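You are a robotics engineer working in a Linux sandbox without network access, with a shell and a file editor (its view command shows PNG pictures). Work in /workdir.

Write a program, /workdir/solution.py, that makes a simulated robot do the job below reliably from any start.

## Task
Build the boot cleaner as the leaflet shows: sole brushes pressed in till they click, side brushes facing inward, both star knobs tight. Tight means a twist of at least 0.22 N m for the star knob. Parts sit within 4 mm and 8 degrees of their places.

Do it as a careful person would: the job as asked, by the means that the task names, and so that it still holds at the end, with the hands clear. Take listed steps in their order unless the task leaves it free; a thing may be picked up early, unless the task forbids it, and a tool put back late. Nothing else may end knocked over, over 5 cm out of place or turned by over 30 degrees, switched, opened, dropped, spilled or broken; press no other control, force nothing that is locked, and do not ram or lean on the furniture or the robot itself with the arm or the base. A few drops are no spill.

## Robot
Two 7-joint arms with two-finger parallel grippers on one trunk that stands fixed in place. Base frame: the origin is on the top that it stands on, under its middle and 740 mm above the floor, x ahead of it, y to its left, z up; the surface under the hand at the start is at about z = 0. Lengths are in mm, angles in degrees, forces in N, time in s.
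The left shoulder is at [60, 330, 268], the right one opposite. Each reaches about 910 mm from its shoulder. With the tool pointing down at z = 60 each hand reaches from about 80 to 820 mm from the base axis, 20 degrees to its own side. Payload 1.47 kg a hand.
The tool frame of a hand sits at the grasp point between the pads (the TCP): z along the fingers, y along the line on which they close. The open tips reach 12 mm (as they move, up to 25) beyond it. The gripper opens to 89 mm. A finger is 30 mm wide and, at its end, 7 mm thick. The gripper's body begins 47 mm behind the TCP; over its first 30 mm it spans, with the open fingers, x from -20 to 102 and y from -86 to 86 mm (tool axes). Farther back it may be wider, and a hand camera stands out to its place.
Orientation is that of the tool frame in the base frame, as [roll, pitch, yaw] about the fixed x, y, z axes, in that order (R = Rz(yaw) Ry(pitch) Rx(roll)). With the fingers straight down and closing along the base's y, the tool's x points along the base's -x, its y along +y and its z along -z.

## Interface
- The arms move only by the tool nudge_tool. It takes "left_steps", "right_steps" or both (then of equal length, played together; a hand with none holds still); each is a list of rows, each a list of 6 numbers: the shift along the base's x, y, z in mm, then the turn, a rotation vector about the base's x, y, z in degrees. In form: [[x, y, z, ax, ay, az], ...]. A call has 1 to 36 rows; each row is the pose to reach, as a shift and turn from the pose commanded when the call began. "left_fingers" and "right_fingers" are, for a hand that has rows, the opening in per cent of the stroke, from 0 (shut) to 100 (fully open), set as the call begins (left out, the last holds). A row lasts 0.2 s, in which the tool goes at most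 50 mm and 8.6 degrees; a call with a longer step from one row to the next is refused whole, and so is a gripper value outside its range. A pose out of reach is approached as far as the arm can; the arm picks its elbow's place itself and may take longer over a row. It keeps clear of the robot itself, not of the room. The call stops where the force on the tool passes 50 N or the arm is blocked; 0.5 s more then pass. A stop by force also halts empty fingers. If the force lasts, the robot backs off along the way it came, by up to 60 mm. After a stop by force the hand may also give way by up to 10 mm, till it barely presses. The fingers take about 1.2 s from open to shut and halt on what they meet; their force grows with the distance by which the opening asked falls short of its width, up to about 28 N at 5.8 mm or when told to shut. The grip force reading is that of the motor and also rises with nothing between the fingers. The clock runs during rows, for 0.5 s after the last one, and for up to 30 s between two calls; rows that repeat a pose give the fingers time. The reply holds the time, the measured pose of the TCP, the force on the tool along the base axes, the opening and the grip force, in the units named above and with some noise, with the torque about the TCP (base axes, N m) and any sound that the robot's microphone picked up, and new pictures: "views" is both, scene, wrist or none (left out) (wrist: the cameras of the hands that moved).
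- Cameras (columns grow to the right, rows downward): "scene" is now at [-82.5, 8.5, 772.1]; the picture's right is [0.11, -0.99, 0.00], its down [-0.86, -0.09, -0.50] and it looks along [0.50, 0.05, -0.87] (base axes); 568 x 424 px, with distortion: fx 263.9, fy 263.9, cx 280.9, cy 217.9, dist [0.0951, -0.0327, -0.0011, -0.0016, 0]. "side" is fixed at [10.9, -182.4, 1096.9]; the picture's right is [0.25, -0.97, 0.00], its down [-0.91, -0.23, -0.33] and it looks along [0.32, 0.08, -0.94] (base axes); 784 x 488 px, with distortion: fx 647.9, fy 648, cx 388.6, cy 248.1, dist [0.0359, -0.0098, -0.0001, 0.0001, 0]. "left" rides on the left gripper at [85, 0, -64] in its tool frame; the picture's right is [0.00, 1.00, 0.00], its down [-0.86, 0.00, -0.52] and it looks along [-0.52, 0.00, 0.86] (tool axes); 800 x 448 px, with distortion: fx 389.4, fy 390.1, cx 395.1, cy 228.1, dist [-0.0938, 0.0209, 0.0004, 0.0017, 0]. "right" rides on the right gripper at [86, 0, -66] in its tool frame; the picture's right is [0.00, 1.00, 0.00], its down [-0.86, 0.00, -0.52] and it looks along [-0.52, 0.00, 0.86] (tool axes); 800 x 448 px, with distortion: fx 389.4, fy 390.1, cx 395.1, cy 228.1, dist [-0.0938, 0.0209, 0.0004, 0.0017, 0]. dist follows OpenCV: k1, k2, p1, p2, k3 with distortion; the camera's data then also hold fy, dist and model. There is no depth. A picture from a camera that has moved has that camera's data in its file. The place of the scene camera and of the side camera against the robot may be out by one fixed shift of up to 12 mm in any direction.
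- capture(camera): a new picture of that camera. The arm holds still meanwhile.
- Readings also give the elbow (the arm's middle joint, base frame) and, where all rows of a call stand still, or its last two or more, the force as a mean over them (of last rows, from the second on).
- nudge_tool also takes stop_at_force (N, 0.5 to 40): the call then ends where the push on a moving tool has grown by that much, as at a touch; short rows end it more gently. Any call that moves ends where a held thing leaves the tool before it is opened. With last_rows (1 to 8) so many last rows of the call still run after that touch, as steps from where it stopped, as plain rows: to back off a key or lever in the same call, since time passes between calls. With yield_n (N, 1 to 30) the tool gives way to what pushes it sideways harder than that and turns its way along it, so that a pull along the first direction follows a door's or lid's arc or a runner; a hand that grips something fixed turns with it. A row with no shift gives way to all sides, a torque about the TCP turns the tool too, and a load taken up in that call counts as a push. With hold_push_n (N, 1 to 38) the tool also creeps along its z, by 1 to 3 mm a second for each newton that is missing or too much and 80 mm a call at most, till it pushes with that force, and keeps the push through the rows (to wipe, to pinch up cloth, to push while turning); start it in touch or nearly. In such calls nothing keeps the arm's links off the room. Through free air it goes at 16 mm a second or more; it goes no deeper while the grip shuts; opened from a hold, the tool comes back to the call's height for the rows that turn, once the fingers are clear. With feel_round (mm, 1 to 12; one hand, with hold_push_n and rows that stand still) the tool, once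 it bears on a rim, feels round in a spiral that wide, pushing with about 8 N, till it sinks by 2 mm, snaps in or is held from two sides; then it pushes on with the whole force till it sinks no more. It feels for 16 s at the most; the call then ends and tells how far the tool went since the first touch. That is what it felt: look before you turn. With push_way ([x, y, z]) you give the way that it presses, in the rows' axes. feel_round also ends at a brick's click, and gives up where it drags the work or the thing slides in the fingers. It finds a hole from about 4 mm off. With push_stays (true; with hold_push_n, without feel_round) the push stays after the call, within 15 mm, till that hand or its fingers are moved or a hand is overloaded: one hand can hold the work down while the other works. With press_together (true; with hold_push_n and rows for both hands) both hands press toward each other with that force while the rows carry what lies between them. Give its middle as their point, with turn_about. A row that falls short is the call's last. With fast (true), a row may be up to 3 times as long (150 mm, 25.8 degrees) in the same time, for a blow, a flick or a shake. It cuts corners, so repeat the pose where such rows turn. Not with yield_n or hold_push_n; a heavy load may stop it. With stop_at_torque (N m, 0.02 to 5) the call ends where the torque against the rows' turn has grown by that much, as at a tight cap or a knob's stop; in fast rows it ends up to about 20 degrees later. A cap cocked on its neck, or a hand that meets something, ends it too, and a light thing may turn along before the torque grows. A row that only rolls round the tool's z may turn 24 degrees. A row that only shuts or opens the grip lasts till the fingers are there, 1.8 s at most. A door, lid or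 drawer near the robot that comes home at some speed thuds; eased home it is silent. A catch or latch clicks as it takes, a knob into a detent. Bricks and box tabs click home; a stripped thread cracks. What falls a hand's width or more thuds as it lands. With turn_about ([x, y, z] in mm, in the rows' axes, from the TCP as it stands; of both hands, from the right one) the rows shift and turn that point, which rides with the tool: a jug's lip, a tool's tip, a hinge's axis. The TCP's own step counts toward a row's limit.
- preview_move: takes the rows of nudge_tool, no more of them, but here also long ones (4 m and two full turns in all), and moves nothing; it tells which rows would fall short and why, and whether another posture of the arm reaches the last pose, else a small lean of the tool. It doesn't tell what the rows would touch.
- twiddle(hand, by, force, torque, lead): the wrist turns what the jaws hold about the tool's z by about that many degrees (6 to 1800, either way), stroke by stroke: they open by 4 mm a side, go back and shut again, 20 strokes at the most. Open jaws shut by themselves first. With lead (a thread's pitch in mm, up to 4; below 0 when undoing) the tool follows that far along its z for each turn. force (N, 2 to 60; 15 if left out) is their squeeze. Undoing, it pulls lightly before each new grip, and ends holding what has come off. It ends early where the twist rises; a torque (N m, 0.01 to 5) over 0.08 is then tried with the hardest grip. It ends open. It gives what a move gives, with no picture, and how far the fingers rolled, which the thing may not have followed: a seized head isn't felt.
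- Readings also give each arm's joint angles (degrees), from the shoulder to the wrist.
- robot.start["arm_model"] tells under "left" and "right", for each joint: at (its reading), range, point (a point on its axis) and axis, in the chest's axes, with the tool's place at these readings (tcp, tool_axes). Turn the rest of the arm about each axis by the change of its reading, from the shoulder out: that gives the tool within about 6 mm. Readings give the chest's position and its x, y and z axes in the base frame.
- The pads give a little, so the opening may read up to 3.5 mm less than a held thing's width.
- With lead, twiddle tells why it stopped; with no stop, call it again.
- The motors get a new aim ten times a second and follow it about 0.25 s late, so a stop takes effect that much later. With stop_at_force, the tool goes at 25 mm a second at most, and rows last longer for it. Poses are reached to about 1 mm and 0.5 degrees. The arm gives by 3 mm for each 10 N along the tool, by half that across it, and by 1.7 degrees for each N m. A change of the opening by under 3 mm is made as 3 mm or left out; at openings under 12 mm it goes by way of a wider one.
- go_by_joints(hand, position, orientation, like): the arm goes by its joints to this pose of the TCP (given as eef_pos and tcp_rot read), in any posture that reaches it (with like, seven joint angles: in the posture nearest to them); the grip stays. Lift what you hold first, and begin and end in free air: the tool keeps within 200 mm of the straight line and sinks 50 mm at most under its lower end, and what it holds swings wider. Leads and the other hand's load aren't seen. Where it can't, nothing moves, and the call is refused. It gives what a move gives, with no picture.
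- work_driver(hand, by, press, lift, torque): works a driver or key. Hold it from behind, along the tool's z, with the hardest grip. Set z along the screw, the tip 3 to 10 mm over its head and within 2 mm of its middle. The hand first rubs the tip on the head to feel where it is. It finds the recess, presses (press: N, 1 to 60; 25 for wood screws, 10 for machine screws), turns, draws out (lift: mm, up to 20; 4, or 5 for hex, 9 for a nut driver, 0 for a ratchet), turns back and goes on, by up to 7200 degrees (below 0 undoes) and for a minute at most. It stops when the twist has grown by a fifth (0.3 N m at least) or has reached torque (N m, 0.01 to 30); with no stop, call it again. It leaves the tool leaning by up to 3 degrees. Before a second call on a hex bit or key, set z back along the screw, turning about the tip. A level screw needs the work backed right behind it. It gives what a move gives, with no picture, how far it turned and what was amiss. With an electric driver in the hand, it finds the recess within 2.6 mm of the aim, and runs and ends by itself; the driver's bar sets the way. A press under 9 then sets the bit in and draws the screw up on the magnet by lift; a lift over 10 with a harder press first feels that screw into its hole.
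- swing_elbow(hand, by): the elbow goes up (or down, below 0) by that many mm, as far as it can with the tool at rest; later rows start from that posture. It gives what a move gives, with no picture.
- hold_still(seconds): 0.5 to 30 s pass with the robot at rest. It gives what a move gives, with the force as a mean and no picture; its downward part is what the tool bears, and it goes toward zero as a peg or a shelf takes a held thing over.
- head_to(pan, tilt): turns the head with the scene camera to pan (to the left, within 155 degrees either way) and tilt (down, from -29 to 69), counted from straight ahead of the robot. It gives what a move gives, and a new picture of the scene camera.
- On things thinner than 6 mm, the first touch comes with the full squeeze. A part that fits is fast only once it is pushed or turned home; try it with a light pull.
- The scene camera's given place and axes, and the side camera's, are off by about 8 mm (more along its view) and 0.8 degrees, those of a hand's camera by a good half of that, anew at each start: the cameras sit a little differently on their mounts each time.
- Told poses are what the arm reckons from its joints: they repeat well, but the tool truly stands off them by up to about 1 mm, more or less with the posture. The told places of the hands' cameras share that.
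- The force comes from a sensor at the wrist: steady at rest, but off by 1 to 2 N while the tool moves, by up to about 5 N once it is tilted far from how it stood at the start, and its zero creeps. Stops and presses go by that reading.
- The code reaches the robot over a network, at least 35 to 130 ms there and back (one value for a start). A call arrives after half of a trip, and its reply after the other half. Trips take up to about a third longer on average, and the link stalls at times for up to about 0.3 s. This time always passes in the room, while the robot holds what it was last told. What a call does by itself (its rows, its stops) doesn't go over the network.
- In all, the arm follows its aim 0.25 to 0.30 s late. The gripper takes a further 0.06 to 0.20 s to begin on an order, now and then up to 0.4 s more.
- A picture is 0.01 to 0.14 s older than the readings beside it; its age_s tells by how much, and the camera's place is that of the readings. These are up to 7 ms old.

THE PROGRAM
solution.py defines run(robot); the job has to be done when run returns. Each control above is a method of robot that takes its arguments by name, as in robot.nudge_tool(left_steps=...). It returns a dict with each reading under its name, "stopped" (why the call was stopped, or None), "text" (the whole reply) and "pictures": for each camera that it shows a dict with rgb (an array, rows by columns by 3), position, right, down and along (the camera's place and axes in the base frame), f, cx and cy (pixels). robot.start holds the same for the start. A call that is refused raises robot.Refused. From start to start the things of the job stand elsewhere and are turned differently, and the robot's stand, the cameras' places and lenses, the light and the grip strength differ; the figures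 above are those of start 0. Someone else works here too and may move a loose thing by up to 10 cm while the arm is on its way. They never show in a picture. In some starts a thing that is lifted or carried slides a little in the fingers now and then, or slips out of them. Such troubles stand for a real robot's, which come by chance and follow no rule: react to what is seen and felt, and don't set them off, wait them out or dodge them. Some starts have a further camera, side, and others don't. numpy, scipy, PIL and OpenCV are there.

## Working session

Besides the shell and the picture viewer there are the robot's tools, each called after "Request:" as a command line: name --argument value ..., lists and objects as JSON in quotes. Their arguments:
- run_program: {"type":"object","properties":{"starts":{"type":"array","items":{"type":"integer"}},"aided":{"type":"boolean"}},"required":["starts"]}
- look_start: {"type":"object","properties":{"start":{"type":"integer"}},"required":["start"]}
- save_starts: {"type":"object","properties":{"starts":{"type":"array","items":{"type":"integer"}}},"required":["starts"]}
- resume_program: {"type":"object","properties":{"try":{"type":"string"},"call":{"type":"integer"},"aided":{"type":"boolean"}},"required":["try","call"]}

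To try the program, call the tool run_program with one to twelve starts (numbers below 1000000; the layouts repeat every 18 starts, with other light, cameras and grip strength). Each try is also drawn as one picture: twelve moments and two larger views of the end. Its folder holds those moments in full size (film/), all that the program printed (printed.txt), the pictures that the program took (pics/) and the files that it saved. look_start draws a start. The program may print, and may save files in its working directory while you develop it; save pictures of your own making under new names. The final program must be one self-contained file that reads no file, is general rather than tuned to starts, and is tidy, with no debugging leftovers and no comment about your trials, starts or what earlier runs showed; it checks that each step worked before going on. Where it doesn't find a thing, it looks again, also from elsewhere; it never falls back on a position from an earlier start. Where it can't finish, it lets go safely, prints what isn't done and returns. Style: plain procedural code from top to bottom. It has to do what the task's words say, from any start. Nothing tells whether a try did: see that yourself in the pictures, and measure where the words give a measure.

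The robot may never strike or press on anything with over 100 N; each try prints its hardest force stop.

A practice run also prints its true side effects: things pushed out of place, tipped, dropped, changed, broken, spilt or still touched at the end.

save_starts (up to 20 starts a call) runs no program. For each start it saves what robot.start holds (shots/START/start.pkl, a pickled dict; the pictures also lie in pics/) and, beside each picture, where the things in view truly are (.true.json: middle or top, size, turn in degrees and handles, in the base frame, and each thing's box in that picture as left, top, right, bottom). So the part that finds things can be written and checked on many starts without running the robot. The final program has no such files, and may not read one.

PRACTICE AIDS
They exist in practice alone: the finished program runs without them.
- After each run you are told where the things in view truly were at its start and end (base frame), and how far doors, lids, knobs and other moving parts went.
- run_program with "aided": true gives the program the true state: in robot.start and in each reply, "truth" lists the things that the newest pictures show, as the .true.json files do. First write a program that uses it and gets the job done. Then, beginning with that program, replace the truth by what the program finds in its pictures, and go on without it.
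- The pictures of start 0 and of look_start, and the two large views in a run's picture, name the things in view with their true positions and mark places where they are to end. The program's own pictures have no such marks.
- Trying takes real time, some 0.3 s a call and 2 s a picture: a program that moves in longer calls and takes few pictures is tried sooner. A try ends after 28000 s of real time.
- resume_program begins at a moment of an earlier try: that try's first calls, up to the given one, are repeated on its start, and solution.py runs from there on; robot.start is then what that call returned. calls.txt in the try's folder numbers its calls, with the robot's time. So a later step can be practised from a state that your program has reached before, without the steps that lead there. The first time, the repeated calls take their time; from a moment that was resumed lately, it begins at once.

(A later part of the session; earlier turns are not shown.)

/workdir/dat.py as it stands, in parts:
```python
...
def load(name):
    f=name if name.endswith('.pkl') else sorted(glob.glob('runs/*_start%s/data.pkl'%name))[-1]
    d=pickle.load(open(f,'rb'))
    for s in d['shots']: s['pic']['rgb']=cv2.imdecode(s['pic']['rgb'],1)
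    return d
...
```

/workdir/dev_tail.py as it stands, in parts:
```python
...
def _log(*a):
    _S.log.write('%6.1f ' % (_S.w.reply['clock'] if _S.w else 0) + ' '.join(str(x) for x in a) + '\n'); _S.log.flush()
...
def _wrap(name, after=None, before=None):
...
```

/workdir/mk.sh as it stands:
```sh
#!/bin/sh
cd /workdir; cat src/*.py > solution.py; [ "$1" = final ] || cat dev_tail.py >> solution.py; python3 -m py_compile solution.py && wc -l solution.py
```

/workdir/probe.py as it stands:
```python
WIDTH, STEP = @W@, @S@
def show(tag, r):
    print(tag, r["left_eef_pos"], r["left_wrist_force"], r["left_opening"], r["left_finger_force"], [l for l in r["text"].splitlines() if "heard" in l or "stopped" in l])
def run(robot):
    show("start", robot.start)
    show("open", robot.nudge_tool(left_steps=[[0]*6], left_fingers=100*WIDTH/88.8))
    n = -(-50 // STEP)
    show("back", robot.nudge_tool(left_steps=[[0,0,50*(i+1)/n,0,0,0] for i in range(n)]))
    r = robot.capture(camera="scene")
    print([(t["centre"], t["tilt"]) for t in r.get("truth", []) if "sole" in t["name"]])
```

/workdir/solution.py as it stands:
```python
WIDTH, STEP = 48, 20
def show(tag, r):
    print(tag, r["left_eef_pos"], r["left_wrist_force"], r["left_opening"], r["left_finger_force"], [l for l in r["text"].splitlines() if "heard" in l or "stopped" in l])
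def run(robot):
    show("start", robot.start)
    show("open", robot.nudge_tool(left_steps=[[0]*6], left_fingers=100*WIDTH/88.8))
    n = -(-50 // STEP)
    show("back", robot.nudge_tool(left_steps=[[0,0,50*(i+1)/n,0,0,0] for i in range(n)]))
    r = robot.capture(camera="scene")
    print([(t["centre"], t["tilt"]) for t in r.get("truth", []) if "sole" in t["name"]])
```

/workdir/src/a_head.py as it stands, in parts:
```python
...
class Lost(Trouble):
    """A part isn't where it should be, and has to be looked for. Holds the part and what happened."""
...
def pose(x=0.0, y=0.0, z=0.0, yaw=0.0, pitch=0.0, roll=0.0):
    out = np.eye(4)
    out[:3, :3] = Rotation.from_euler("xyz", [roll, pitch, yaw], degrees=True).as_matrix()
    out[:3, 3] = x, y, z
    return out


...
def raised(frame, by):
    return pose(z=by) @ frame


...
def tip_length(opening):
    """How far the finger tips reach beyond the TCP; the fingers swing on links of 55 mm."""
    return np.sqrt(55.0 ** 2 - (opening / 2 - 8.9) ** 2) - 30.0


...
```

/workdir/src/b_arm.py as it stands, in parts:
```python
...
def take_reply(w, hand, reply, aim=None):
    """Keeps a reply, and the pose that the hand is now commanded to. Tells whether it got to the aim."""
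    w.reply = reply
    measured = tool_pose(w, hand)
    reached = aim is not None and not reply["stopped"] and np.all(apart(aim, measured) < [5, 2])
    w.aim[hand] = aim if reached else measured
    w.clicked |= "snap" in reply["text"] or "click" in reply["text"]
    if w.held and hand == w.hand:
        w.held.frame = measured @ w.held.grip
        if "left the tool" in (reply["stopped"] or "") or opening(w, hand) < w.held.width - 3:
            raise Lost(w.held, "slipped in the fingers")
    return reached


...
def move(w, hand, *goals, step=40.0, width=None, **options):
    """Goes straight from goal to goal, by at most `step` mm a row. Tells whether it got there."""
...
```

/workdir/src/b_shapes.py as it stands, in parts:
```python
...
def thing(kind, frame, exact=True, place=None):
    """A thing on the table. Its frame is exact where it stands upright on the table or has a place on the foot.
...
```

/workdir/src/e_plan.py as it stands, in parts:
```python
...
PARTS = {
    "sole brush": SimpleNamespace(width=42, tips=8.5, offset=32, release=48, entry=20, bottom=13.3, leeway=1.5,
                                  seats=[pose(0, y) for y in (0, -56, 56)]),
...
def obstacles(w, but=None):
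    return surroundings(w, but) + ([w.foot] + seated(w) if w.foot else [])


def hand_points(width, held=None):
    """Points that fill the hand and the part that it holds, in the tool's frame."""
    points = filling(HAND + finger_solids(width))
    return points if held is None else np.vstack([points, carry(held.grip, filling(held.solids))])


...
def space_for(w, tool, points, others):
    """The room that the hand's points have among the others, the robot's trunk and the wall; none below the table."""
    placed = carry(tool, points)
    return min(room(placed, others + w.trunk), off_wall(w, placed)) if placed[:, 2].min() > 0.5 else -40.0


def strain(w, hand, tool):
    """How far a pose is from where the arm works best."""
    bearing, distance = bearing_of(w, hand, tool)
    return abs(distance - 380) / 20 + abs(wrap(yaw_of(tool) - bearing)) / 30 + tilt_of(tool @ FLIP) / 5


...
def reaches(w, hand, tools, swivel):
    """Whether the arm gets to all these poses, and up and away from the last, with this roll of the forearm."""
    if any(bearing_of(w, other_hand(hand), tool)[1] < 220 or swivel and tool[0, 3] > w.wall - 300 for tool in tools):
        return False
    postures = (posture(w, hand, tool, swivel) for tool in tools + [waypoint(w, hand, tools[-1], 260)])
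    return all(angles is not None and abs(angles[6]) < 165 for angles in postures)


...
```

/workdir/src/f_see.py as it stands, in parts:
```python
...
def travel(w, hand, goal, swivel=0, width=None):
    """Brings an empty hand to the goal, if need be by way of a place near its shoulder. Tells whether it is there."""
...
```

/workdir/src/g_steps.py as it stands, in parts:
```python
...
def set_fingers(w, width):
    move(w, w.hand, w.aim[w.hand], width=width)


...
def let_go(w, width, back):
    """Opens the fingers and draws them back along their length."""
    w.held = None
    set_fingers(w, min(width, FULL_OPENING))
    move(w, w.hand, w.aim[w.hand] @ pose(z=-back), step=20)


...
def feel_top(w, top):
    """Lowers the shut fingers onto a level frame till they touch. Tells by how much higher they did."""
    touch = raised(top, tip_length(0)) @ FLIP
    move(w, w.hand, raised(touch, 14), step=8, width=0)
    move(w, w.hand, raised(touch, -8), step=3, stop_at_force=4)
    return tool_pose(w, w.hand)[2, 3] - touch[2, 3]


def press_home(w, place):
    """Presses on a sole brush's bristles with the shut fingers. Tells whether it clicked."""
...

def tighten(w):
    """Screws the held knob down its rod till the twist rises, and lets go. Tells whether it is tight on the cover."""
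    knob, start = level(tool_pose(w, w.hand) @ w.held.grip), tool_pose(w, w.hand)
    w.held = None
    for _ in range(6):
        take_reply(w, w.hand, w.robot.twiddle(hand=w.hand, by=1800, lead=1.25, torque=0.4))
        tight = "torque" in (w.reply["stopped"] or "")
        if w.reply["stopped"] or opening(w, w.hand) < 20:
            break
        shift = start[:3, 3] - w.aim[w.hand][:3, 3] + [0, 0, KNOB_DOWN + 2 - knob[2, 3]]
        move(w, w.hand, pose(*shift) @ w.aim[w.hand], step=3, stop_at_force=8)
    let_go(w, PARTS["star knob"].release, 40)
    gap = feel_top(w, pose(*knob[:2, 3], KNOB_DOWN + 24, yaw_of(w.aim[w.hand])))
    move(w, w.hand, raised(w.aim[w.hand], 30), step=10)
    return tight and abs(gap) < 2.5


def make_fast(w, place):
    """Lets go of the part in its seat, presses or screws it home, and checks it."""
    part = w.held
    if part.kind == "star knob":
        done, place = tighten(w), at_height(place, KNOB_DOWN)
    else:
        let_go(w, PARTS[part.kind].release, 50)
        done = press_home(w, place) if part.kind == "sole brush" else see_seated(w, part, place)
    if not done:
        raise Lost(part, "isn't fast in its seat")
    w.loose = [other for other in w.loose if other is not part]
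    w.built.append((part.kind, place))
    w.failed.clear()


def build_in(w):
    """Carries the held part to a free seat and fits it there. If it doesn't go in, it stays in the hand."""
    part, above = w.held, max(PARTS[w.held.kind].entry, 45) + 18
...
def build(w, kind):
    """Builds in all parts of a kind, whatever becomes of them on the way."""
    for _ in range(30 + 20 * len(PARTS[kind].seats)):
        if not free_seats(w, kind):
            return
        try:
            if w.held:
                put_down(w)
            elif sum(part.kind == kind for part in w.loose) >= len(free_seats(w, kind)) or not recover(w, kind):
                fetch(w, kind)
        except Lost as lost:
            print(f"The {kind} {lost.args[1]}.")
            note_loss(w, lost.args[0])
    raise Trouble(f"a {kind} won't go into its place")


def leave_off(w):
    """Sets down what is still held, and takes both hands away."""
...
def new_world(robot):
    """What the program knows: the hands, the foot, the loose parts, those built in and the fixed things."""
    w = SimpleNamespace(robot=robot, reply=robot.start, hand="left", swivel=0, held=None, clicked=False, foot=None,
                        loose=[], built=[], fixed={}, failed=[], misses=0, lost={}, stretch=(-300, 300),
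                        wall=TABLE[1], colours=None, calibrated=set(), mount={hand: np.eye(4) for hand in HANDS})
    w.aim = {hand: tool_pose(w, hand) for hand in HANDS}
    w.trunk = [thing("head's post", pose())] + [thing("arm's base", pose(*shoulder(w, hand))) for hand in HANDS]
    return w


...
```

Request:
resume_program --try "034_start115" --call 122 --aided true

```text
start 115: the program ran to its end; ended at 191 s after 3 calls; force stops 0; side effects: none; picture: runs/044_start115/film.png
truly, at the start (base frame, mm): boot cleaner foot middle [362.0, -122.0, 55.0], turned -90.0 degrees; side brush middle [416.0, 124.0, 43.0], turned -10.0 degrees; rain cover middle [139.0, -494.0, 8.0], turned 166.0 degrees; side brush middle [375.0, -535.0, 43.0], turned 5.0 degrees; rain cover middle [102.0, -60.0, 8.0], turned -12.0 degrees; mud bar middle [507.0, -283.0, 29.0], turned -104.0 degrees; sole brush middle [269.0, 222.0, 19.0], turned 4.0 degrees; sole brush middle [541.0, 25.0, 19.0], turned -179.0 degrees; sole brush middle [310.0, -372.0, 19.0], turned -77.0 degrees; star knob middle [234.0, -238.0, 12.0], turned -91.0 degrees; star knob middle [167.0, -265.0, 12.0], turned -1.0 degrees; boot cleaner leaflet middle [654.0, -439.0, 133.0], turned -90.0 degrees; slotted rest middle [507.0, -283.0, 9.0], turned -104.0 degrees
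truly, at the end (base frame, mm): boot cleaner foot middle [362.0, -122.0, 55.0], turned -90.0 degrees; side brush middle [416.0, 124.0, 43.0], turned -10.0 degrees; rain cover middle [139.0, -494.0, 8.0], turned 166.0 degrees; side brush middle [375.0, -535.0, 43.0], turned 5.0 degrees; rain cover middle [102.0, -60.0, 8.0], turned -12.0 degrees; mud bar middle [507.0, -283.0, 29.0], turned -104.0 degrees; sole brush middle [369.0, -122.0, 31.0], turned 90.0 degrees; sole brush middle [369.0, -67.0, 32.0], turned -90.0 degrees; sole brush middle [310.0, -372.0, 19.0], turned -77.0 degrees; star knob middle [234.0, -238.0, 12.0], turned -91.0 degrees; star knob middle [167.0, -265.0, 12.0], turned -1.0 degrees; slotted rest middle [507.0, -283.0, 9.0], turned -104.0 degrees; boot cleaner leaflet middle [654.0, -439.0, 133.0], turned -90.0 degrees
start [401.5, -67.4, 46.5] [1.1, 2.4, -0.8] 41.9 27.7 ["stopped in row 7 (left hand): the force on the tool changed by as much as was asked; the commanded pose now lies on the row's line, as far along as the tool got"]
open [399.9, -67.5, 46.3] [0.0, 1.5, 0.4] 46.1 0.1 []
back [399.9, -67.6, 96.5] [0.0, 0.1, 0.0] 46.4 0.1 []
[([369.0, -122.0, 31.0], 0), ([369.0, -67.0, 32.0], 0), ([310.0, -372.0, 19.0], 0)]
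```

```bash
cd /workdir && sed 's/@W@/48/; s/@S@/3/' probe.py > solution.py
```

```text
(no output)
```

Request:
resume_program --try "034_start115" --call 122 --aided true

```text
start 115: the program ran to its end; ended at 194 s after 3 calls; force stops 0; side effects: none; picture: runs/045_start115/film.png
truly, at the start (base frame, mm): boot cleaner foot middle [362.0, -122.0, 55.0], turned -90.0 degrees; side brush middle [416.0, 124.0, 43.0], turned -10.0 degrees; rain cover middle [139.0, -494.0, 8.0], turned 166.0 degrees; side brush middle [375.0, -535.0, 43.0], turned 5.0 degrees; rain cover middle [102.0, -60.0, 8.0], turned -12.0 degrees; mud bar middle [507.0, -283.0, 29.0], turned -104.0 degrees; sole brush middle [269.0, 222.0, 19.0], turned 4.0 degrees; sole brush middle [541.0, 25.0, 19.0], turned -179.0 degrees; sole brush middle [310.0, -372.0, 19.0], turned -77.0 degrees; star knob middle [234.0, -238.0, 12.0], turned -91.0 degrees; star knob middle [167.0, -265.0, 12.0], turned -1.0 degrees; boot cleaner leaflet middle [654.0, -439.0, 133.0], turned -90.0 degrees; slotted rest middle [507.0, -283.0, 9.0], turned -104.0 degrees
truly, at the end (base frame, mm): boot cleaner foot middle [362.0, -122.0, 55.0], turned -90.0 degrees; side brush middle [416.0, 124.0, 43.0], turned -10.0 degrees; rain cover middle [139.0, -494.0, 8.0], turned 166.0 degrees; side brush middle [375.0, -535.0, 43.0], turned 5.0 degrees; rain cover middle [102.0, -60.0, 8.0], turned -12.0 degrees; mud bar middle [507.0, -283.0, 29.0], turned -104.0 degrees; sole brush middle [369.0, -122.0, 31.0], turned 90.0 degrees; sole brush middle [369.0, -67.0, 32.0], turned -90.0 degrees; sole brush middle [310.0, -372.0, 19.0], turned -77.0 degrees; star knob middle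 [234.0, -238.0, 12.0], turned -91.0 degrees; star knob middle [167.0, -265.0, 12.0], turned -1.0 degrees; slotted rest middle [507.0, -283.0, 9.0], turned -104.0 degrees; boot cleaner leaflet middle [654.0, -439.0, 133.0], turned -90.0 degrees
start [401.5, -67.4, 46.5] [1.1, 2.4, -0.8] 41.9 27.7 ["stopped in row 7 (left hand): the force on the tool changed by as much as was asked; the commanded pose now lies on the row's line, as far along as the tool got"]
open [400.2, -66.7, 46.0] [0.7, 3.1, 0.4] 47.7 0.1 []
back [400.0, -68.0, 96.5] [-0.1, 0.1, 0.1] 48.3 0.1 []
[([369.0, -122.0, 31.0], 0), ([369.0, -67.0, 32.0], 0), ([310.0, -372.0, 19.0], 0)]
```

```bash
cd /workdir && sed 's/@W@/48/; s/@S@/20/' probe.py > solution.py
```

```text
(no output)
```

Request:
resume_program --try "034_start115" --call 122 --aided true

```text
start 115: the program ran to its end; ended at 192 s after 3 calls; force stops 0; side effects: none; picture: runs/046_start115/film.png
truly, at the start (base frame, mm): boot cleaner foot middle [362.0, -122.0, 55.0], turned -90.0 degrees; side brush middle [416.0, 124.0, 43.0], turned -10.0 degrees; rain cover middle [139.0, -494.0, 8.0], turned 166.0 degrees; side brush middle [375.0, -535.0, 43.0], turned 5.0 degrees; rain cover middle [102.0, -60.0, 8.0], turned -12.0 degrees; mud bar middle [507.0, -283.0, 29.0], turned -104.0 degrees; sole brush middle [269.0, 222.0, 19.0], turned 4.0 degrees; sole brush middle [541.0, 25.0, 19.0], turned -179.0 degrees; sole brush middle [310.0, -372.0, 19.0], turned -77.0 degrees; star knob middle [234.0, -238.0, 12.0], turned -91.0 degrees; star knob middle [167.0, -265.0, 12.0], turned -1.0 degrees; boot cleaner leaflet middle [654.0, -439.0, 133.0], turned -90.0 degrees; slotted rest middle [507.0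, -283.0, 9.0], turned -104.0 degrees
truly, at the end (base frame, mm): boot cleaner foot middle [362.0, -122.0, 55.0], turned -90.0 degrees; side brush middle [416.0, 124.0, 43.0], turned -10.0 degrees; rain cover middle [139.0, -494.0, 8.0], turned 166.0 degrees; side brush middle [375.0, -535.0, 43.0], turned 5.0 degrees; rain cover middle [102.0, -60.0, 8.0], turned -12.0 degrees; mud bar middle [507.0, -283.0, 29.0], turned -104.0 degrees; sole brush middle [369.0, -122.0, 31.0], turned 90.0 degrees; sole brush middle [369.0, -67.0, 32.0], turned -90.0 degrees; sole brush middle [310.0, -372.0, 19.0], turned -77.0 degrees; star knob middle [234.0, -238.0, 12.0], turned -91.0 degrees; star knob middle [167.0, -265.0, 12.0], turned -1.0 degrees; slotted rest middle [507.0, -283.0, 9.0], turned -104.0 degrees; boot cleaner leaflet middle [654.0, -439.0, 133.0], turned -90.0 degrees
start [401.5, -67.4, 46.5] [1.1, 2.4, -0.8] 41.9 27.7 ["stopped in row 7 (left hand): the force on the tool changed by as much as was asked; the commanded pose now lies on the row's line, as far along as the tool got"]
open [400.2, -66.7, 46.0] [0.7, 3.1, 0.4] 47.7 0.1 []
back [400.0, -67.7, 96.8] [0.0, 0.1, 0.1] 48.3 0.1 []
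[([369.0, -122.0, 31.0], 0), ([369.0, -67.0, 32.0], 0), ([310.0, -372.0, 19.0], 0)]
```

```bash
cd /workdir && ls -ld --time-style=full-iso runs/034_start115 runs/034_start121 runs/035_start115 runs/037_start115 runs/046_start115 | cut -c24-; cat sub.py; ls src; python3 - <<'EOF'
import glob
def sub(old, new):
    hits = [f for f in glob.glob('src/*.py') if old in open(f).read()]
    assert len(hits) == 1, (old, hits)
    t = open(hits[0]).read(); assert t.count(old) == 1, old
    open(hits[0], 'w').write(t.replace(old, new))
sub('''    w.clicked |= "snap" in reply["text"] or "click" in reply["text"]
''', '''    w.clicked |= "snap" in reply["text"] or "click" in reply["text"]
    w.pops += reply["text"].count("pop")
''')
sub("offset=32, release=48,", "offset=32, release=46,")
sub("    move(w, w.hand, w.aim[w.hand] @ pose(z=-back), step=20)\n", "    move(w, w.hand, w.aim[w.hand] @ pose(z=-back), step=back / 8)\n")
sub('''def tighten(w):
''', '''def go_over(w, top):
    """Brings shut fingers over a level frame, if a hand has room there. Gives the frame, turned as the hand is."""
    ways = [(hand, raised(top, tip_length(0)) @ pose(yaw=turn) @ FLIP) for hand in HANDS for turn in (0, 180)]
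    for hand, tool in sorted(ways, key=lambda way: strain(w, *way) + 5 * (way[0] != w.hand)):
        if space_for(w, raised(tool, 4), hand_points(0), obstacles(w)) > 2 and reaches(w, hand, [tool], 0):
            use(w, hand)
            if travel(w, hand, raised(tool, 70), width=0):
                return raised(tool @ FLIP, -tip_length(0))
    return None


def press_again(w):
    """Presses on the sole brushes that are built in, till one has clicked for each that was heard to pop out."""
    pops, w.pops = w.pops, 0
    for place in [place for kind, place in w.built if kind == "sole brush"]:
        if not pops:
            return
        top, w.clicked = go_over(w, raised(w.foot.frame @ place, 38)), False
        if top is not None and press_home(w, place):
            pops -= 1
        elif top is None or feel_top(w, top) > 1.5:
            w.built = [entry for entry in w.built if entry[1] is not place]
            raise Lost(thing("sole brush", w.foot.frame @ place), "has popped out of its seat")


def tighten(w):
''')
sub('''    w.built.append((part.kind, place))
    w.failed.clear()
''', '''    w.built.append((part.kind, place))
    w.failed.clear()
    if w.pops:
        print("A sole brush was heard to pop out, and is pressed in again.")
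        press_again(w)
''')
sub('''            print(f"The {kind} {lost.args[1]}.")
''', '''            print(f"The {lost.args[0].kind} {lost.args[1]}.")
''')
sub('''    w = SimpleNamespace(robot=robot, reply=robot.start, hand="left", swivel=0, held=None, clicked=False, foot=None,
                        loose=[], built=[], fixed={}, failed=[], misses=0, lost={}, stretch=(-300, 300),
''', '''    w = SimpleNamespace(robot=robot, reply=robot.start, hand="left", swivel=0, held=None, clicked=False, pops=0,
                        foot=None, loose=[], built=[], fixed={}, failed=[], misses=0, lost={}, stretch=(-300, 300),
''')
EOF
cat > pop_tail.py <<'EOF'

# ======== development only: a rough release, to make neighbours pop; ends after the soles
_wrap('go_over', lambda r, b, w, t: _log('  go_over', r is not None, w.hand))
_wrap('press_again', lambda r, b, w: _log(' press_again done'), lambda w: _log('PRESS AGAIN', w.pops))
_lg = let_go
def let_go(w, width, back):
    if back != 50: return _lg(w, width, back)
    w.held = None; set_fingers(w, ROUGH); move(w, w.hand, w.aim[w.hand] @ pose(z=-back), step=25)
ROUGH = 52
_bd = build
def build(w, kind):
    if kind == 'sole brush': _bd(w, kind)
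    elif kind == 'mud bar': w.pops = 1; press_again(w)
EOF
./mk.sh && cat pop_tail.py >> solution.py && python3 -m py_compile solution.py && sed -n '/^def search/,/^def see_part/p;/^def identify/,/^def search/p' solution.py; grep -h -o -i "[a-z]*pop[a-z]*" runs/*/printed.txt | sort | uniq -c
```

```text
t 4096 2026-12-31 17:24:23.534229479 +0000 runs/034_start115
t 4096 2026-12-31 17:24:55.046230808 +0000 runs/034_start121
t 4096 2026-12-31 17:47:52.023779314 +0000 runs/035_start115
t 4096 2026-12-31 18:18:43.592943288 +0000 runs/037_start115
t 4096 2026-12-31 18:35:41.904986238 +0000 runs/046_start115
def sub(f,a,b):
    s=open('/workdir/src/'+f).read(); assert s.count(a)==1,(f,a,s.count(a)); open('/workdir/src/'+f,'w').write(s.replace(a,b))
def repl(f,a,b,new):
    s=open('/workdir/src/'+f).read(); i=s.index(a); j=s.index(b,i) if b else len(s); open('/workdir/src/'+f,'w').write(s[:i]+new+s[j:])
a_head.py
b_arm.py
b_shapes.py
c_view.py
d_find.py
d_stray.py
e_plan.py
f_see.py
g_steps.py
1870 solution.py
def identify(w, views, kind, area, guess):
    """Tells how certainly a part of the kind that isn't known yet lies in an area, and gives the likeliest such part.

    An earlier guess at it is tried along with what the colours suggest.
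    """
    if not views:
        return 0, None
    others, solids, skin, starts = obstacles(w), SHAPES[kind], skin_of(kind), [guess.frame] if guess else []
    for mirror in (0, 0.3) if solids[0].stuff == "metal" else (0,):
        clues = [clues_in(w, view, mirror) for view in views]
        starts += list(likely_frames(clues, skin, area))
    fits = [settle(w, views, kind, frame, others, FREE) for frame in starts]
    fits += [settle(w, views, kind, frame, others) for start in starts for frame in resting_near(w, skin, start)]
    frames, shares = map(np.array, zip(*fits))
    odds = support(clues, skin, frames @ pose(*skin.middle))
    edges = np.array([edges_explained(w, views, frame, solids) for frame in frames])
    sunk = [max(1.5, -room(carry(frame, filling(solids, 6)), others), -lowest_of(kind, frame)) for frame in frames]
    best = np.argmax(shares + edges / (edges.max() + 1) + 0.8 * odds - 0.04 * np.array(sunk))
    return odds[best] * max(shares[best], 3 * shares[best] ** 3), as_it_lies(w, views, kind, frames[best])


def search(w, kind):
def search(w, kind):
    """Finds a missing part: looks round the spot where it last was, then all over the table; and closer at a guess."""
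    part = w.lost.pop(kind, None)
    spot = part and np.append(middle_of(part)[:2], 35)
    for places in (None, *SURVEYS):
        if places:
            certainty, part = identify(w, look_round(w, places), kind, (TABLE[0], w.wall, *TABLE[2:]), part)
            spot = middle_of(part) if certainty > 0.03 else None
        for least in (0.3, 0.3) if places else (0.9, 0.3, 0.3):
            if spot is None:
                break
            views = look_about(w, spot)
            if len(views) > 2 and np.linalg.norm(spot - w.foot.frame[:3, 3]) < 220:
                locate_foot(w, views)
            certainty, part = identify(w, views, kind, around(pose(*spot), 200), part)
            if certainty > least and np.linalg.norm((middle_of(part) - spot)[:2]) < 110:
                return part
            spot = middle_of(part) if certainty > 0.03 else None
    return None


def see_part(w, part):
      1 pop
```

Request:
run_program --starts '[115,64,43]' --aided true

```text
start 115: the program ran to its end; ended at 406 s after 266 calls; force stops 0; side effects: none; picture: runs/047_start115/film.png
truly, at the start (base frame, mm): boot cleaner foot middle [362.0, -122.0, 55.0], turned -90.0 degrees; side brush middle [416.0, 124.0, 43.0], turned -10.0 degrees; rain cover middle [139.0, -494.0, 8.0], turned 166.0 degrees; side brush middle [375.0, -535.0, 43.0], turned 5.0 degrees; rain cover middle [102.0, -60.0, 8.0], turned -12.0 degrees; mud bar middle [507.0, -283.0, 29.0], turned -104.0 degrees; sole brush middle [269.0, 222.0, 19.0], turned 4.0 degrees; sole brush middle [541.0, 25.0, 19.0], turned -179.0 degrees; sole brush middle [310.0, -372.0, 19.0], turned -77.0 degrees; star knob middle [234.0, -238.0, 12.0], turned -91.0 degrees; star knob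 middle [167.0, -265.0, 12.0], turned -1.0 degrees; boot cleaner leaflet middle [654.0, -439.0, 133.0], turned -90.0 degrees; slotted rest middle [507.0, -283.0, 9.0], turned -104.0 degrees
truly, at the end (base frame, mm): boot cleaner foot middle [362.0, -122.0, 55.0], turned -90.0 degrees; side brush middle [416.0, 124.0, 43.0], turned -10.0 degrees; rain cover middle [139.0, -494.0, 8.0], turned 166.0 degrees; side brush middle [375.0, -535.0, 43.0], turned 5.0 degrees; rain cover middle [102.0, -60.0, 8.0], turned -12.0 degrees; mud bar middle [507.0, -283.0, 29.0], turned -104.0 degrees; sole brush middle [369.0, -122.0, 31.0], turned 90.0 degrees; sole brush middle [369.0, -66.0, 31.0], turned 90.0 degrees; sole brush middle [368.0, -178.0, 31.0], turned -91.0 degrees; star knob middle [234.0, -238.0, 12.0], turned -91.0 degrees; star knob middle [167.0, -265.0, 12.0], turned -1.0 degrees
Not built in: 1 mud bar, 2 side brush, 2 rain cover, 2 star knob.
pictures 37 real s 809 cpu 58

start 64: the program ran to its end; ended at 379 s after 237 calls; force stops 0; side effects: none; picture: runs/047_start64/film.png
truly, at the start (base frame, mm): boot cleaner foot middle [354.0, -18.0, 55.0], turned -90.0 degrees; side brush middle [602.0, 215.0, 43.0], turned 153.0 degrees; rain cover middle [311.0, -377.0, 8.0], turned -12.0 degrees; side brush middle [470.0, -255.0, 43.0], turned -170.0 degrees; rain cover middle [175.0, -190.0, 8.0], turned 117.0 degrees; mud bar middle [534.0, -19.0, 29.0], turned -93.0 degrees; sole brush middle [384.0, 236.0, 19.0], turned -94.0 degrees; sole brush middle [238.0, 318.0, 19.0], turned -149.0 degrees; sole brush middle [336.0, -249.0, 19.0], turned -95.0 degrees; star knob middle [171.0, 212.0, 12.0], turned -81.0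 degrees; star knob middle [139.0, 26.0, 12.0], turned -101.0 degrees; slotted rest middle [534.0, -19.0, 9.0], turned -93.0 degrees; boot cleaner leaflet middle [644.0, -364.0, 133.0], turned -96.0 degrees
truly, at the end (base frame, mm): boot cleaner foot middle [354.0, -18.0, 55.0], turned -90.0 degrees; side brush middle [602.0, 215.0, 43.0], turned 153.0 degrees; rain cover middle [311.0, -377.0, 8.0], turned -12.0 degrees; side brush middle [470.0, -255.0, 43.0], turned -170.0 degrees; rain cover middle [175.0, -190.0, 8.0], turned 117.0 degrees; mud bar middle [534.0, -19.0, 29.0], turned -93.0 degrees; sole brush middle [361.0, -18.0, 31.0], turned -90.0 degrees; sole brush middle [360.0, -74.0, 31.0], turned 90.0 degrees; sole brush middle [361.0, 38.0, 31.0], turned 90.0 degrees; star knob middle [171.0, 212.0, 12.0], turned -81.0 degrees; star knob middle [139.0, 26.0, 12.0], turned -101.0 degrees
Not built in: 1 mud bar, 2 side brush, 2 rain cover, 2 star knob.
pictures 33 real s 749 cpu 57

start 43: the program ran to its end; ended at 336 s after 217 calls; force stops 0; side effects: none; picture: runs/047_start43/film.png
truly, at the start (base frame, mm): boot cleaner foot middle [362.0, -122.0, 55.0], turned -90.0 degrees; side brush middle [416.0, 124.0, 43.0], turned -10.0 degrees; rain cover middle [139.0, -494.0, 8.0], turned 166.0 degrees; side brush middle [375.0, -535.0, 43.0], turned 5.0 degrees; rain cover middle [102.0, -60.0, 8.0], turned -12.0 degrees; mud bar middle [507.0, -283.0, 29.0], turned -104.0 degrees; sole brush middle [269.0, 222.0, 19.0], turned 4.0 degrees; sole brush middle [541.0, 25.0, 19.0], turned -179.0 degrees; sole brush middle [310.0, -372.0, 19.0], turned -77.0 degrees; star knob middle [234.0, -238.0, 12.0],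 turned -91.0 degrees; star knob middle [167.0, -265.0, 12.0], turned -1.0 degrees; slotted rest middle [507.0, -283.0, 9.0], turned -104.0 degrees
truly, at the end (base frame, mm): boot cleaner foot middle [362.0, -122.0, 55.0], turned -90.0 degrees; side brush middle [416.0, 124.0, 43.0], turned -10.0 degrees; rain cover middle [139.0, -494.0, 8.0], turned 166.0 degrees; side brush middle [375.0, -535.0, 43.0], turned 5.0 degrees; rain cover middle [102.0, -60.0, 8.0], turned -12.0 degrees; mud bar middle [507.0, -283.0, 29.0], turned -104.0 degrees; sole brush middle [369.0, -122.0, 31.0], turned 90.0 degrees; sole brush middle [369.0, -66.0, 31.0], turned 90.0 degrees; sole brush middle [368.0, -178.0, 31.0], turned -91.0 degrees; star knob middle [234.0, -238.0, 12.0], turned -91.0 degrees; star knob middle [167.0, -265.0, 12.0], turned -1.0 degrees
Not built in: 1 mud bar, 2 side brush, 2 rain cover, 2 star knob.
pictures 30 real s 662 cpu 56
```

```bash
cd /workdir; for s in 115 64 43; do echo "=== $s"; grep -E "heard|PRESS AGAIN|press_again|go_over|press_home|feel_top|lower_into|RAISED|reply.*(50 N|limit|passed)" runs/047_start$s/log.txt | grep -v look | cut -c1-120; done; grep -A30 "PRESS AGAIN" runs/047_start43/log.txt | cut -c1-140
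```

```text
=== 115
 201.5  lower_into True 12.4 [0 0]
 208.4   feel_top 0.2
 208.4     reply l [369.4 -123.9 74.4] err [0 0 0] F [-8 13 26] o 0.0  heard: snap 
 211.9  press_home True
 243.5  lower_into True 13.4 [0 -56]
 249.3   feel_top 0.3
 249.3     reply r [368.2 -178.6 74.8] err [0 0 0] F [-11 -3 26] o 0.0  heard: snap 
 252.8  press_home True
 279.5  lower_into True 13.0 [0 56]
 285.5   feel_top 0.4
 285.5     reply r [369.0 -67.6 74.8] err [0 0 0] F [-10 -8 27] o 0.0  heard: snap 
 289.0  press_home True
 289.0 PRESS AGAIN 1
 292.3   go_over True right
 296.5   feel_top -0.8
 303.1   feel_top -0.9
 310.5   feel_top -0.8
 318.6   feel_top -0.6
 322.1  press_home False
 326.0   feel_top -0.8
 329.4   go_over True right
 333.6   feel_top -0.6
 340.1   feel_top -0.7
 347.4   feel_top -0.7
 355.6   feel_top -1.0
 359.1  press_home False
 362.9   feel_top -0.8
 368.0   go_over True right
 372.2   feel_top -0.7
 378.8   feel_top -0.5
 386.0   feel_top -0.9
 394.1   feel_top -0.7
 397.7  press_home False
 401.4   feel_top -0.9
 401.4  press_again done
=== 64
 136.3  lower_into True 13.4 [0 0]
 142.1   feel_top 0.0
 142.1     reply l [361.0 -19.6 74.5] err [0 0 0] F [-8 10 26] o 0.0  heard: snap 
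 145.7  press_home True
 187.1  lower_into True 13.6 [0 56]
 192.8   feel_top 0.0
 192.8     reply l [361.8 37.3 74.4] err [0 0 0] F [-7 9 25] o 0.0  heard: snap 
 196.3  press_home True
 243.2  lower_into True 12.7 [0 -56]
 248.9   feel_top 0.2
 248.9     reply l [360.8 -74.4 74.4] err [0 0 0] F [-6 6 25] o 0.0  heard: snap 
 252.4  press_home True
 252.4 PRESS AGAIN 1
 260.2   go_over True left
 264.3   feel_top -1.2
 270.8   feel_top -1.2
 278.0   feel_top -1.1
 286.0   feel_top -1.1
 289.5  press_home False
 293.3   feel_top -1.1
 296.8   go_over True left
 301.0   feel_top -0.9
 307.4   feel_top -1.1
 314.7   feel_top -1.1
 322.9   feel_top -1.1
 326.4  press_home False
 330.2   feel_top -1.0
 340.1   go_over True right
 344.3   feel_top -1.1
 350.8   feel_top -1.2
 358.1   feel_top -1.3
 366.3   feel_top -1.0
 369.8  press_home False
 373.6   feel_top -1.3
 373.6  press_again done
=== 43
 132.8  lower_into True 13.3 [0 0]
 139.3   feel_top -0.5
 139.3     reply l [368.3 -123.0 74.0] err [0 0 0] F [-8 11 25] o 0.0  heard: snap 
 142.7  press_home True
 172.1  lower_into True 13.3 [0 -56]
 177.9   feel_top 0.1
 177.9     reply r [367.9 -178.7 74.7] err [0 0 0] F [-11 -5 27] o 0.0  heard: snap 
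 181.3  press_home True
 213.4  lower_into True 13.6 [0 56]
 219.1   feel_top 0.1
 219.1     reply r [369.7 -66.6 74.6] err [0 0 0] F [-9 -8 26] o 0.0  heard: snap 
 222.6  press_home True
 222.6 PRESS AGAIN 1
 225.6   go_over True right
 229.7   feel_top -0.6
 236.1   feel_top -1.0
 243.1   feel_top -0.8
 251.1   feel_top -1.0
 254.5  press_home False
 258.1   feel_top -0.9
 261.2   go_over True right
 265.3   feel_top -0.9
 271.5   feel_top -1.0
 278.6   feel_top -1.0
 286.6   feel_top -0.9
 290.0  press_home False
 293.7   feel_top -0.8
 298.6   go_over True right
 302.6   feel_top -0.8
 308.9   feel_top -1.0
 316.0   feel_top -1.0
 323.9   feel_top -1.0
 327.3  press_home False
 330.9   feel_top -1.0
 330.9  press_again done
 222.6 PRESS AGAIN 1
 225.6   go_over True right
 227.6     reply r [370.3 -121.9 75.0] err [0 0 7] F [0 -0 1] o 0.0 F  
 229.7   feel_top -0.6
 229.7     reply r [370.4 -121.9 74.9] err [0 0 0] F [-11 -8 27] o 0.0   
 231.9     reply r [370.3 -122.3 94.1] err [-0 -0 -11] F [0 0 -0] o 0.0   
 234.0     reply r [370.2 -122.3 74.6] err [0 -0 7] F [-0 -0 1] o 0.0 F  
 236.1   feel_top -1.0
 236.1     reply r [370.2 -122.2 74.4] err [0 0 0] F [-15 -10 37] o 0.0   
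 238.3     reply r [369.9 -122.6 89.3] err [-0 -0 -15] F [0 0 -0] o 0.0   
 241.1     reply r [335.6 -121.7 74.8] err [0 0 7] F [0 -0 1] o 0.0 F  
 243.1   feel_top -0.8
 243.1     reply r [335.6 -121.4 74.5] err [0 0 0] F [-15 -11 39] o 0.0   
 245.3     reply r [335.0 -122.0 89.5] err [-1 -1 -15] F [0 0 -0] o 0.0   
 249.0     reply r [405.8 -122.1 74.6] err [1 0 7] F [0 0 1] o 0.0 F  
 251.1   feel_top -1.0
 251.1     reply r [405.8 -122.1 74.4] err [0 0 0] F [-16 -10 38] o 0.0   
 253.3     reply r [405.7 -122.1 89.3] err [-0 0 -15] F [0 -0 -0] o 0.0   
 254.5  press_home False
 256.1     reply r [370.2 -122.0 74.7] err [0 0 7] F [0 -0 1] o 0.0 F  
 258.1   feel_top -0.9
 261.2   go_over True right
 263.2     reply r [370.0 -178.2 74.7] err [0 0 7] F [0 0 1] o 0.0 F  
 265.3   feel_top -0.9
 265.3     reply r [370.1 -178.2 74.6] err [0 0 0] F [-11 -5 26] o 0.0   
 267.5     reply r [370.0 -178.3 95.4] err [-0 -0 -9] F [1 -0 -0] o 0.0   
 269.5     reply r [369.9 -178.2 74.6] err [0 0 7] F [0 -0 1] o 0.0 F  
 271.5   feel_top -1.0
 271.5     reply r [370.0 -178.1 74.4] err [0 0 0] F [-16 -8 39] o 0.0   
 273.8     reply r [369.4 -178.6 89.6] err [-1 -0 -15] F [0 -0 -0] o 0.0   
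 276.6     reply r [405.7 -178.2 74.6] err [1 0 7] F [-0 -0 0] o 0.0 F  
```

```bash
cd /workdir && cat res_tail.py | head -30; grep -n 'robot.start' src/*.py; ./mk.sh && cat >> solution.py <<'EOF'

def run(robot):
    if "arm_model" not in robot.start:
        robot.start["arm_model"] = _pk.load(open('/workdir/runs/047_start115/data.pkl', 'rb'))['start']['arm_model']
    w = new_world(robot)
    w.foot = thing("foot", pose(369, -122.5, 0, 0))
    w.built = [("sole brush", pose(0, 0, 13.3)), ("sole brush", pose(0, 56, 13.3))]
    w.pops = 1
    press_again(w)
    leave_off(w)
    print("clicked", w.clicked, len(w.built), w.pops)
    print(open('log.txt').read())
EOF
```

```text
# ======== development only: go on from a state of an earlier try
def _resume(robot, name, state):
    d = _pk.load(open('/workdir/runs/%s/data.pkl' % name, 'rb'))
    robot.start.setdefault('arm_model', d['start']['arm_model']); robot.start.setdefault('chest position', d['start']['chest position'])
    w = new_world(robot); vars(w).update(_pk.loads(d['states'][state][1])); w.colours = d['colours']
    w.reply = robot.hold_still(seconds=0.5); w.aim = {h: tool_pose(w, h) for h in HANDS}; _S.w = w
    return w
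src/b_arm.py:17:    return np.array(w.robot.start["arm_model"][hand]["point"][0][:2])
src/b_arm.py:28:    arm = w.robot.start["arm_model"][hand]
src/b_arm.py:30:    frame[:3, 3] = w.robot.start["chest position"]
src/b_arm.py:49:    arm = w.robot.start["arm_model"][hand]
src/g_steps.py:338:    w = SimpleNamespace(robot=robot, reply=robot.start, hand="left", swivel=0, held=None, clicked=False, pops=0,
1870 solution.py
```

Request:
resume_program --try "034_start115" --call 130

```text
start 115: the program ran to its end; ended at 221 s after 11 calls; force stops 0; side effects: none; picture: runs/048_start115/film.png
truly, at the start (base frame, mm): boot cleaner foot middle [362.0, -122.0, 55.0], turned -90.0 degrees; side brush middle [416.0, 124.0, 43.0], turned -10.0 degrees; rain cover middle [139.0, -494.0, 8.0], turned 166.0 degrees; side brush middle [375.0, -535.0, 43.0], turned 5.0 degrees; rain cover middle [102.0, -60.0, 8.0], turned -12.0 degrees; mud bar middle [507.0, -283.0, 29.0], turned -104.0 degrees; sole brush middle [269.0, 222.0, 19.0], turned 4.0 degrees; sole brush middle [541.0, 25.0, 19.0], turned -179.0 degrees; sole brush middle [310.0, -372.0, 19.0], turned -77.0 degrees; star knob middle [234.0, -238.0, 12.0], turned -91.0 degrees; star knob middle [167.0, -265.0, 12.0], turned -1.0 degrees; boot cleaner leaflet middle [654.0, -439.0, 133.0], turned -90.0 degrees; slotted rest middle [507.0, -283.0, 9.0], turned -104.0 degrees
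truly, at the end (base frame, mm): boot cleaner foot middle [362.0, -122.0, 55.0], turned -90.0 degrees; side brush middle [416.0, 124.0, 43.0], turned -10.0 degrees; rain cover middle [139.0, -494.0, 8.0], turned 166.0 degrees; side brush middle [375.0, -535.0, 43.0], turned 5.0 degrees; rain cover middle [102.0, -60.0, 8.0], turned -12.0 degrees; mud bar middle [507.0, -283.0, 29.0], turned -104.0 degrees; sole brush middle [369.0, -122.0, 31.0], turned 90.0 degrees; sole brush middle [369.0, -66.0, 31.0], turned -90.0 degrees; sole brush middle [310.0, -372.0, 19.0], turned -77.0 degrees; star knob middle [234.0, -238.0, 12.0], turned -91.0 degrees; star knob middle [167.0, -265.0, 12.0], turned -1.0 degrees
clicked True 2 0
 210.8     reply r [369.2 -122.3 76.2] err [0 0 9] F [0 0 1] o 0.0 F  
 212.8   feel_top 0.6
 212.8     reply r [369.1 -122.7 74.7] err [0 0 0] F [-10 -6 25] o 0.0  heard: snap 
 215.1     reply r [368.9 -122.9 94.1] err [-0 -0 -11] F [0 0 -0] o 0.0   
 216.3  press_home True
```

View /workdir/runs/034_start117/film.png

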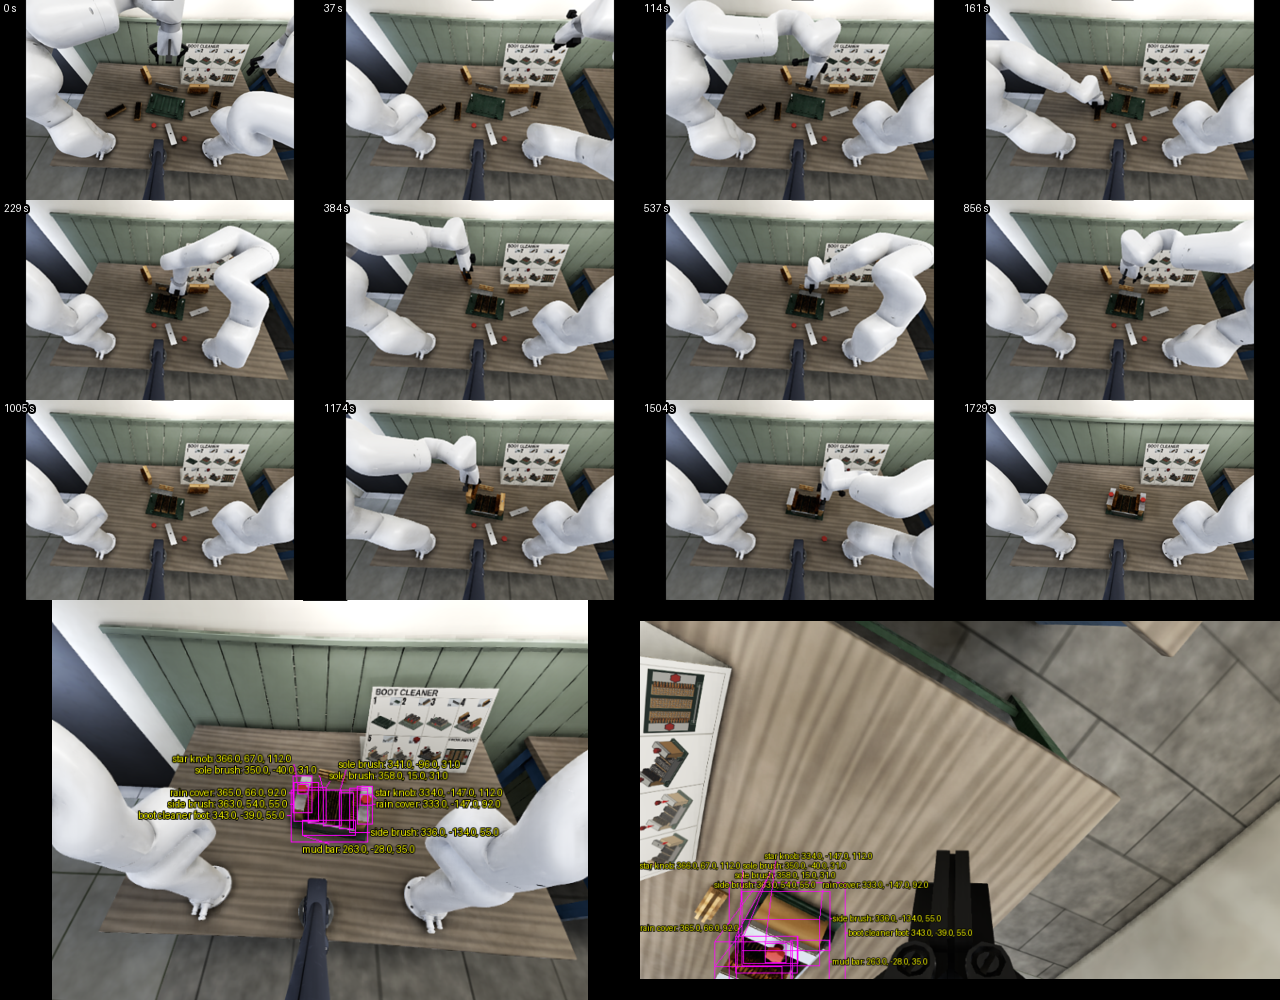

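```bash
cd /workdir && ./mk.sh final && cp solution.py my/final_v6.py && cp -r src src_v6 && awk 'length>120' solution.py | wc -l && python3 -m pyflakes solution.py 2>&1 | head; diff my/final_v5.py solution.py; python3 - <<'EOF'
import glob, cv2, numpy as np
fs = sorted(glob.glob('/workdir/runs/034_start117/pics/*.png'))
print(len(fs))
sel = fs[38:134:4]
ims = []
for f in sel:
    im = cv2.resize(cv2.imread(f), (320, 180)); cv2.putText(im, f.split('/')[-1][:-4], (3, 14), 0, 0.5, (0, 255, 255), 1); ims.append(im)
while len(ims) % 4: ims.append(ims[0] * 0)
cv2.imwrite('/workdir/my/s117.png', np.vstack([np.hstack(ims[i:i+4]) for i in range(0, len(ims), 4)]))
EOF
```

```text
1777 solution.py
0
python3.13: No module named pyflakes
176a177
>     w.pops += reply["text"].count("pop")
805c806
<     "sole brush": SimpleNamespace(width=42, tips=8.5, offset=32, release=48, entry=20, bottom=13.3, leeway=1.5,
---
>     "sole brush": SimpleNamespace(width=42, tips=8.5, offset=32, release=46, entry=20, bottom=13.3, leeway=1.5,
1492c1493
<     move(w, w.hand, w.aim[w.hand] @ pose(z=-back), step=20)
---
>     move(w, w.hand, w.aim[w.hand] @ pose(z=-back), step=back / 8)
1606a1608,1632
> def go_over(w, top):
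>     """Brings shut fingers over a level frame, if a hand has room there. Gives the frame, turned as the hand is."""
>     ways = [(hand, raised(top, tip_length(0)) @ pose(yaw=turn) @ FLIP) for hand in HANDS for turn in (0, 180)]
>     for hand, tool in sorted(ways, key=lambda way: strain(w, *way) + 5 * (way[0] != w.hand)):
>         if space_for(w, raised(tool, 4), hand_points(0), obstacles(w)) > 2 and reaches(w, hand, [tool], 0):
>             use(w, hand)
>             if travel(w, hand, raised(tool, 70), width=0):
>                 return raised(tool @ FLIP, -tip_length(0))
>     return None
> 
> 
> def press_again(w):
>     """Presses on the sole brushes that are built in, till one has clicked for each that was heard to pop out."""
>     pops, w.pops = w.pops, 0
>     for place in [place for kind, place in w.built if kind == "sole brush"]:
>         if not pops:
>             return
>         top, w.clicked = go_over(w, raised(w.foot.frame @ place, 38)), False
>         if top is not None and press_home(w, place):
>             pops -= 1
>         elif top is None or feel_top(w, top) > 1.5:
>             w.built = [entry for entry in w.built if entry[1] is not place]
>             raise Lost(thing("sole brush", w.foot.frame @ place), "has popped out of its seat")
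> 
> 
1636a1663,1665
>     if w.pops:
>         print("A sole brush was heard to pop out, and is pressed in again.")
>         press_again(w)
1711c1740
<             print(f"The {kind} {lost.args[1]}.")
---
>             print(f"The {lost.args[0].kind} {lost.args[1]}.")
1730,1731c1759,1760
<     w = SimpleNamespace(robot=robot, reply=robot.start, hand="left", swivel=0, held=None, clicked=False, foot=None,
<                         loose=[], built=[], fixed={}, failed=[], misses=0, lost={}, stretch=(-300, 300),
---
>     w = SimpleNamespace(robot=robot, reply=robot.start, hand="left", swivel=0, held=None, clicked=False, pops=0,
>                         foot=None, loose=[], built=[], fixed={}, failed=[], misses=0, lost={}, stretch=(-300, 300),
138
```

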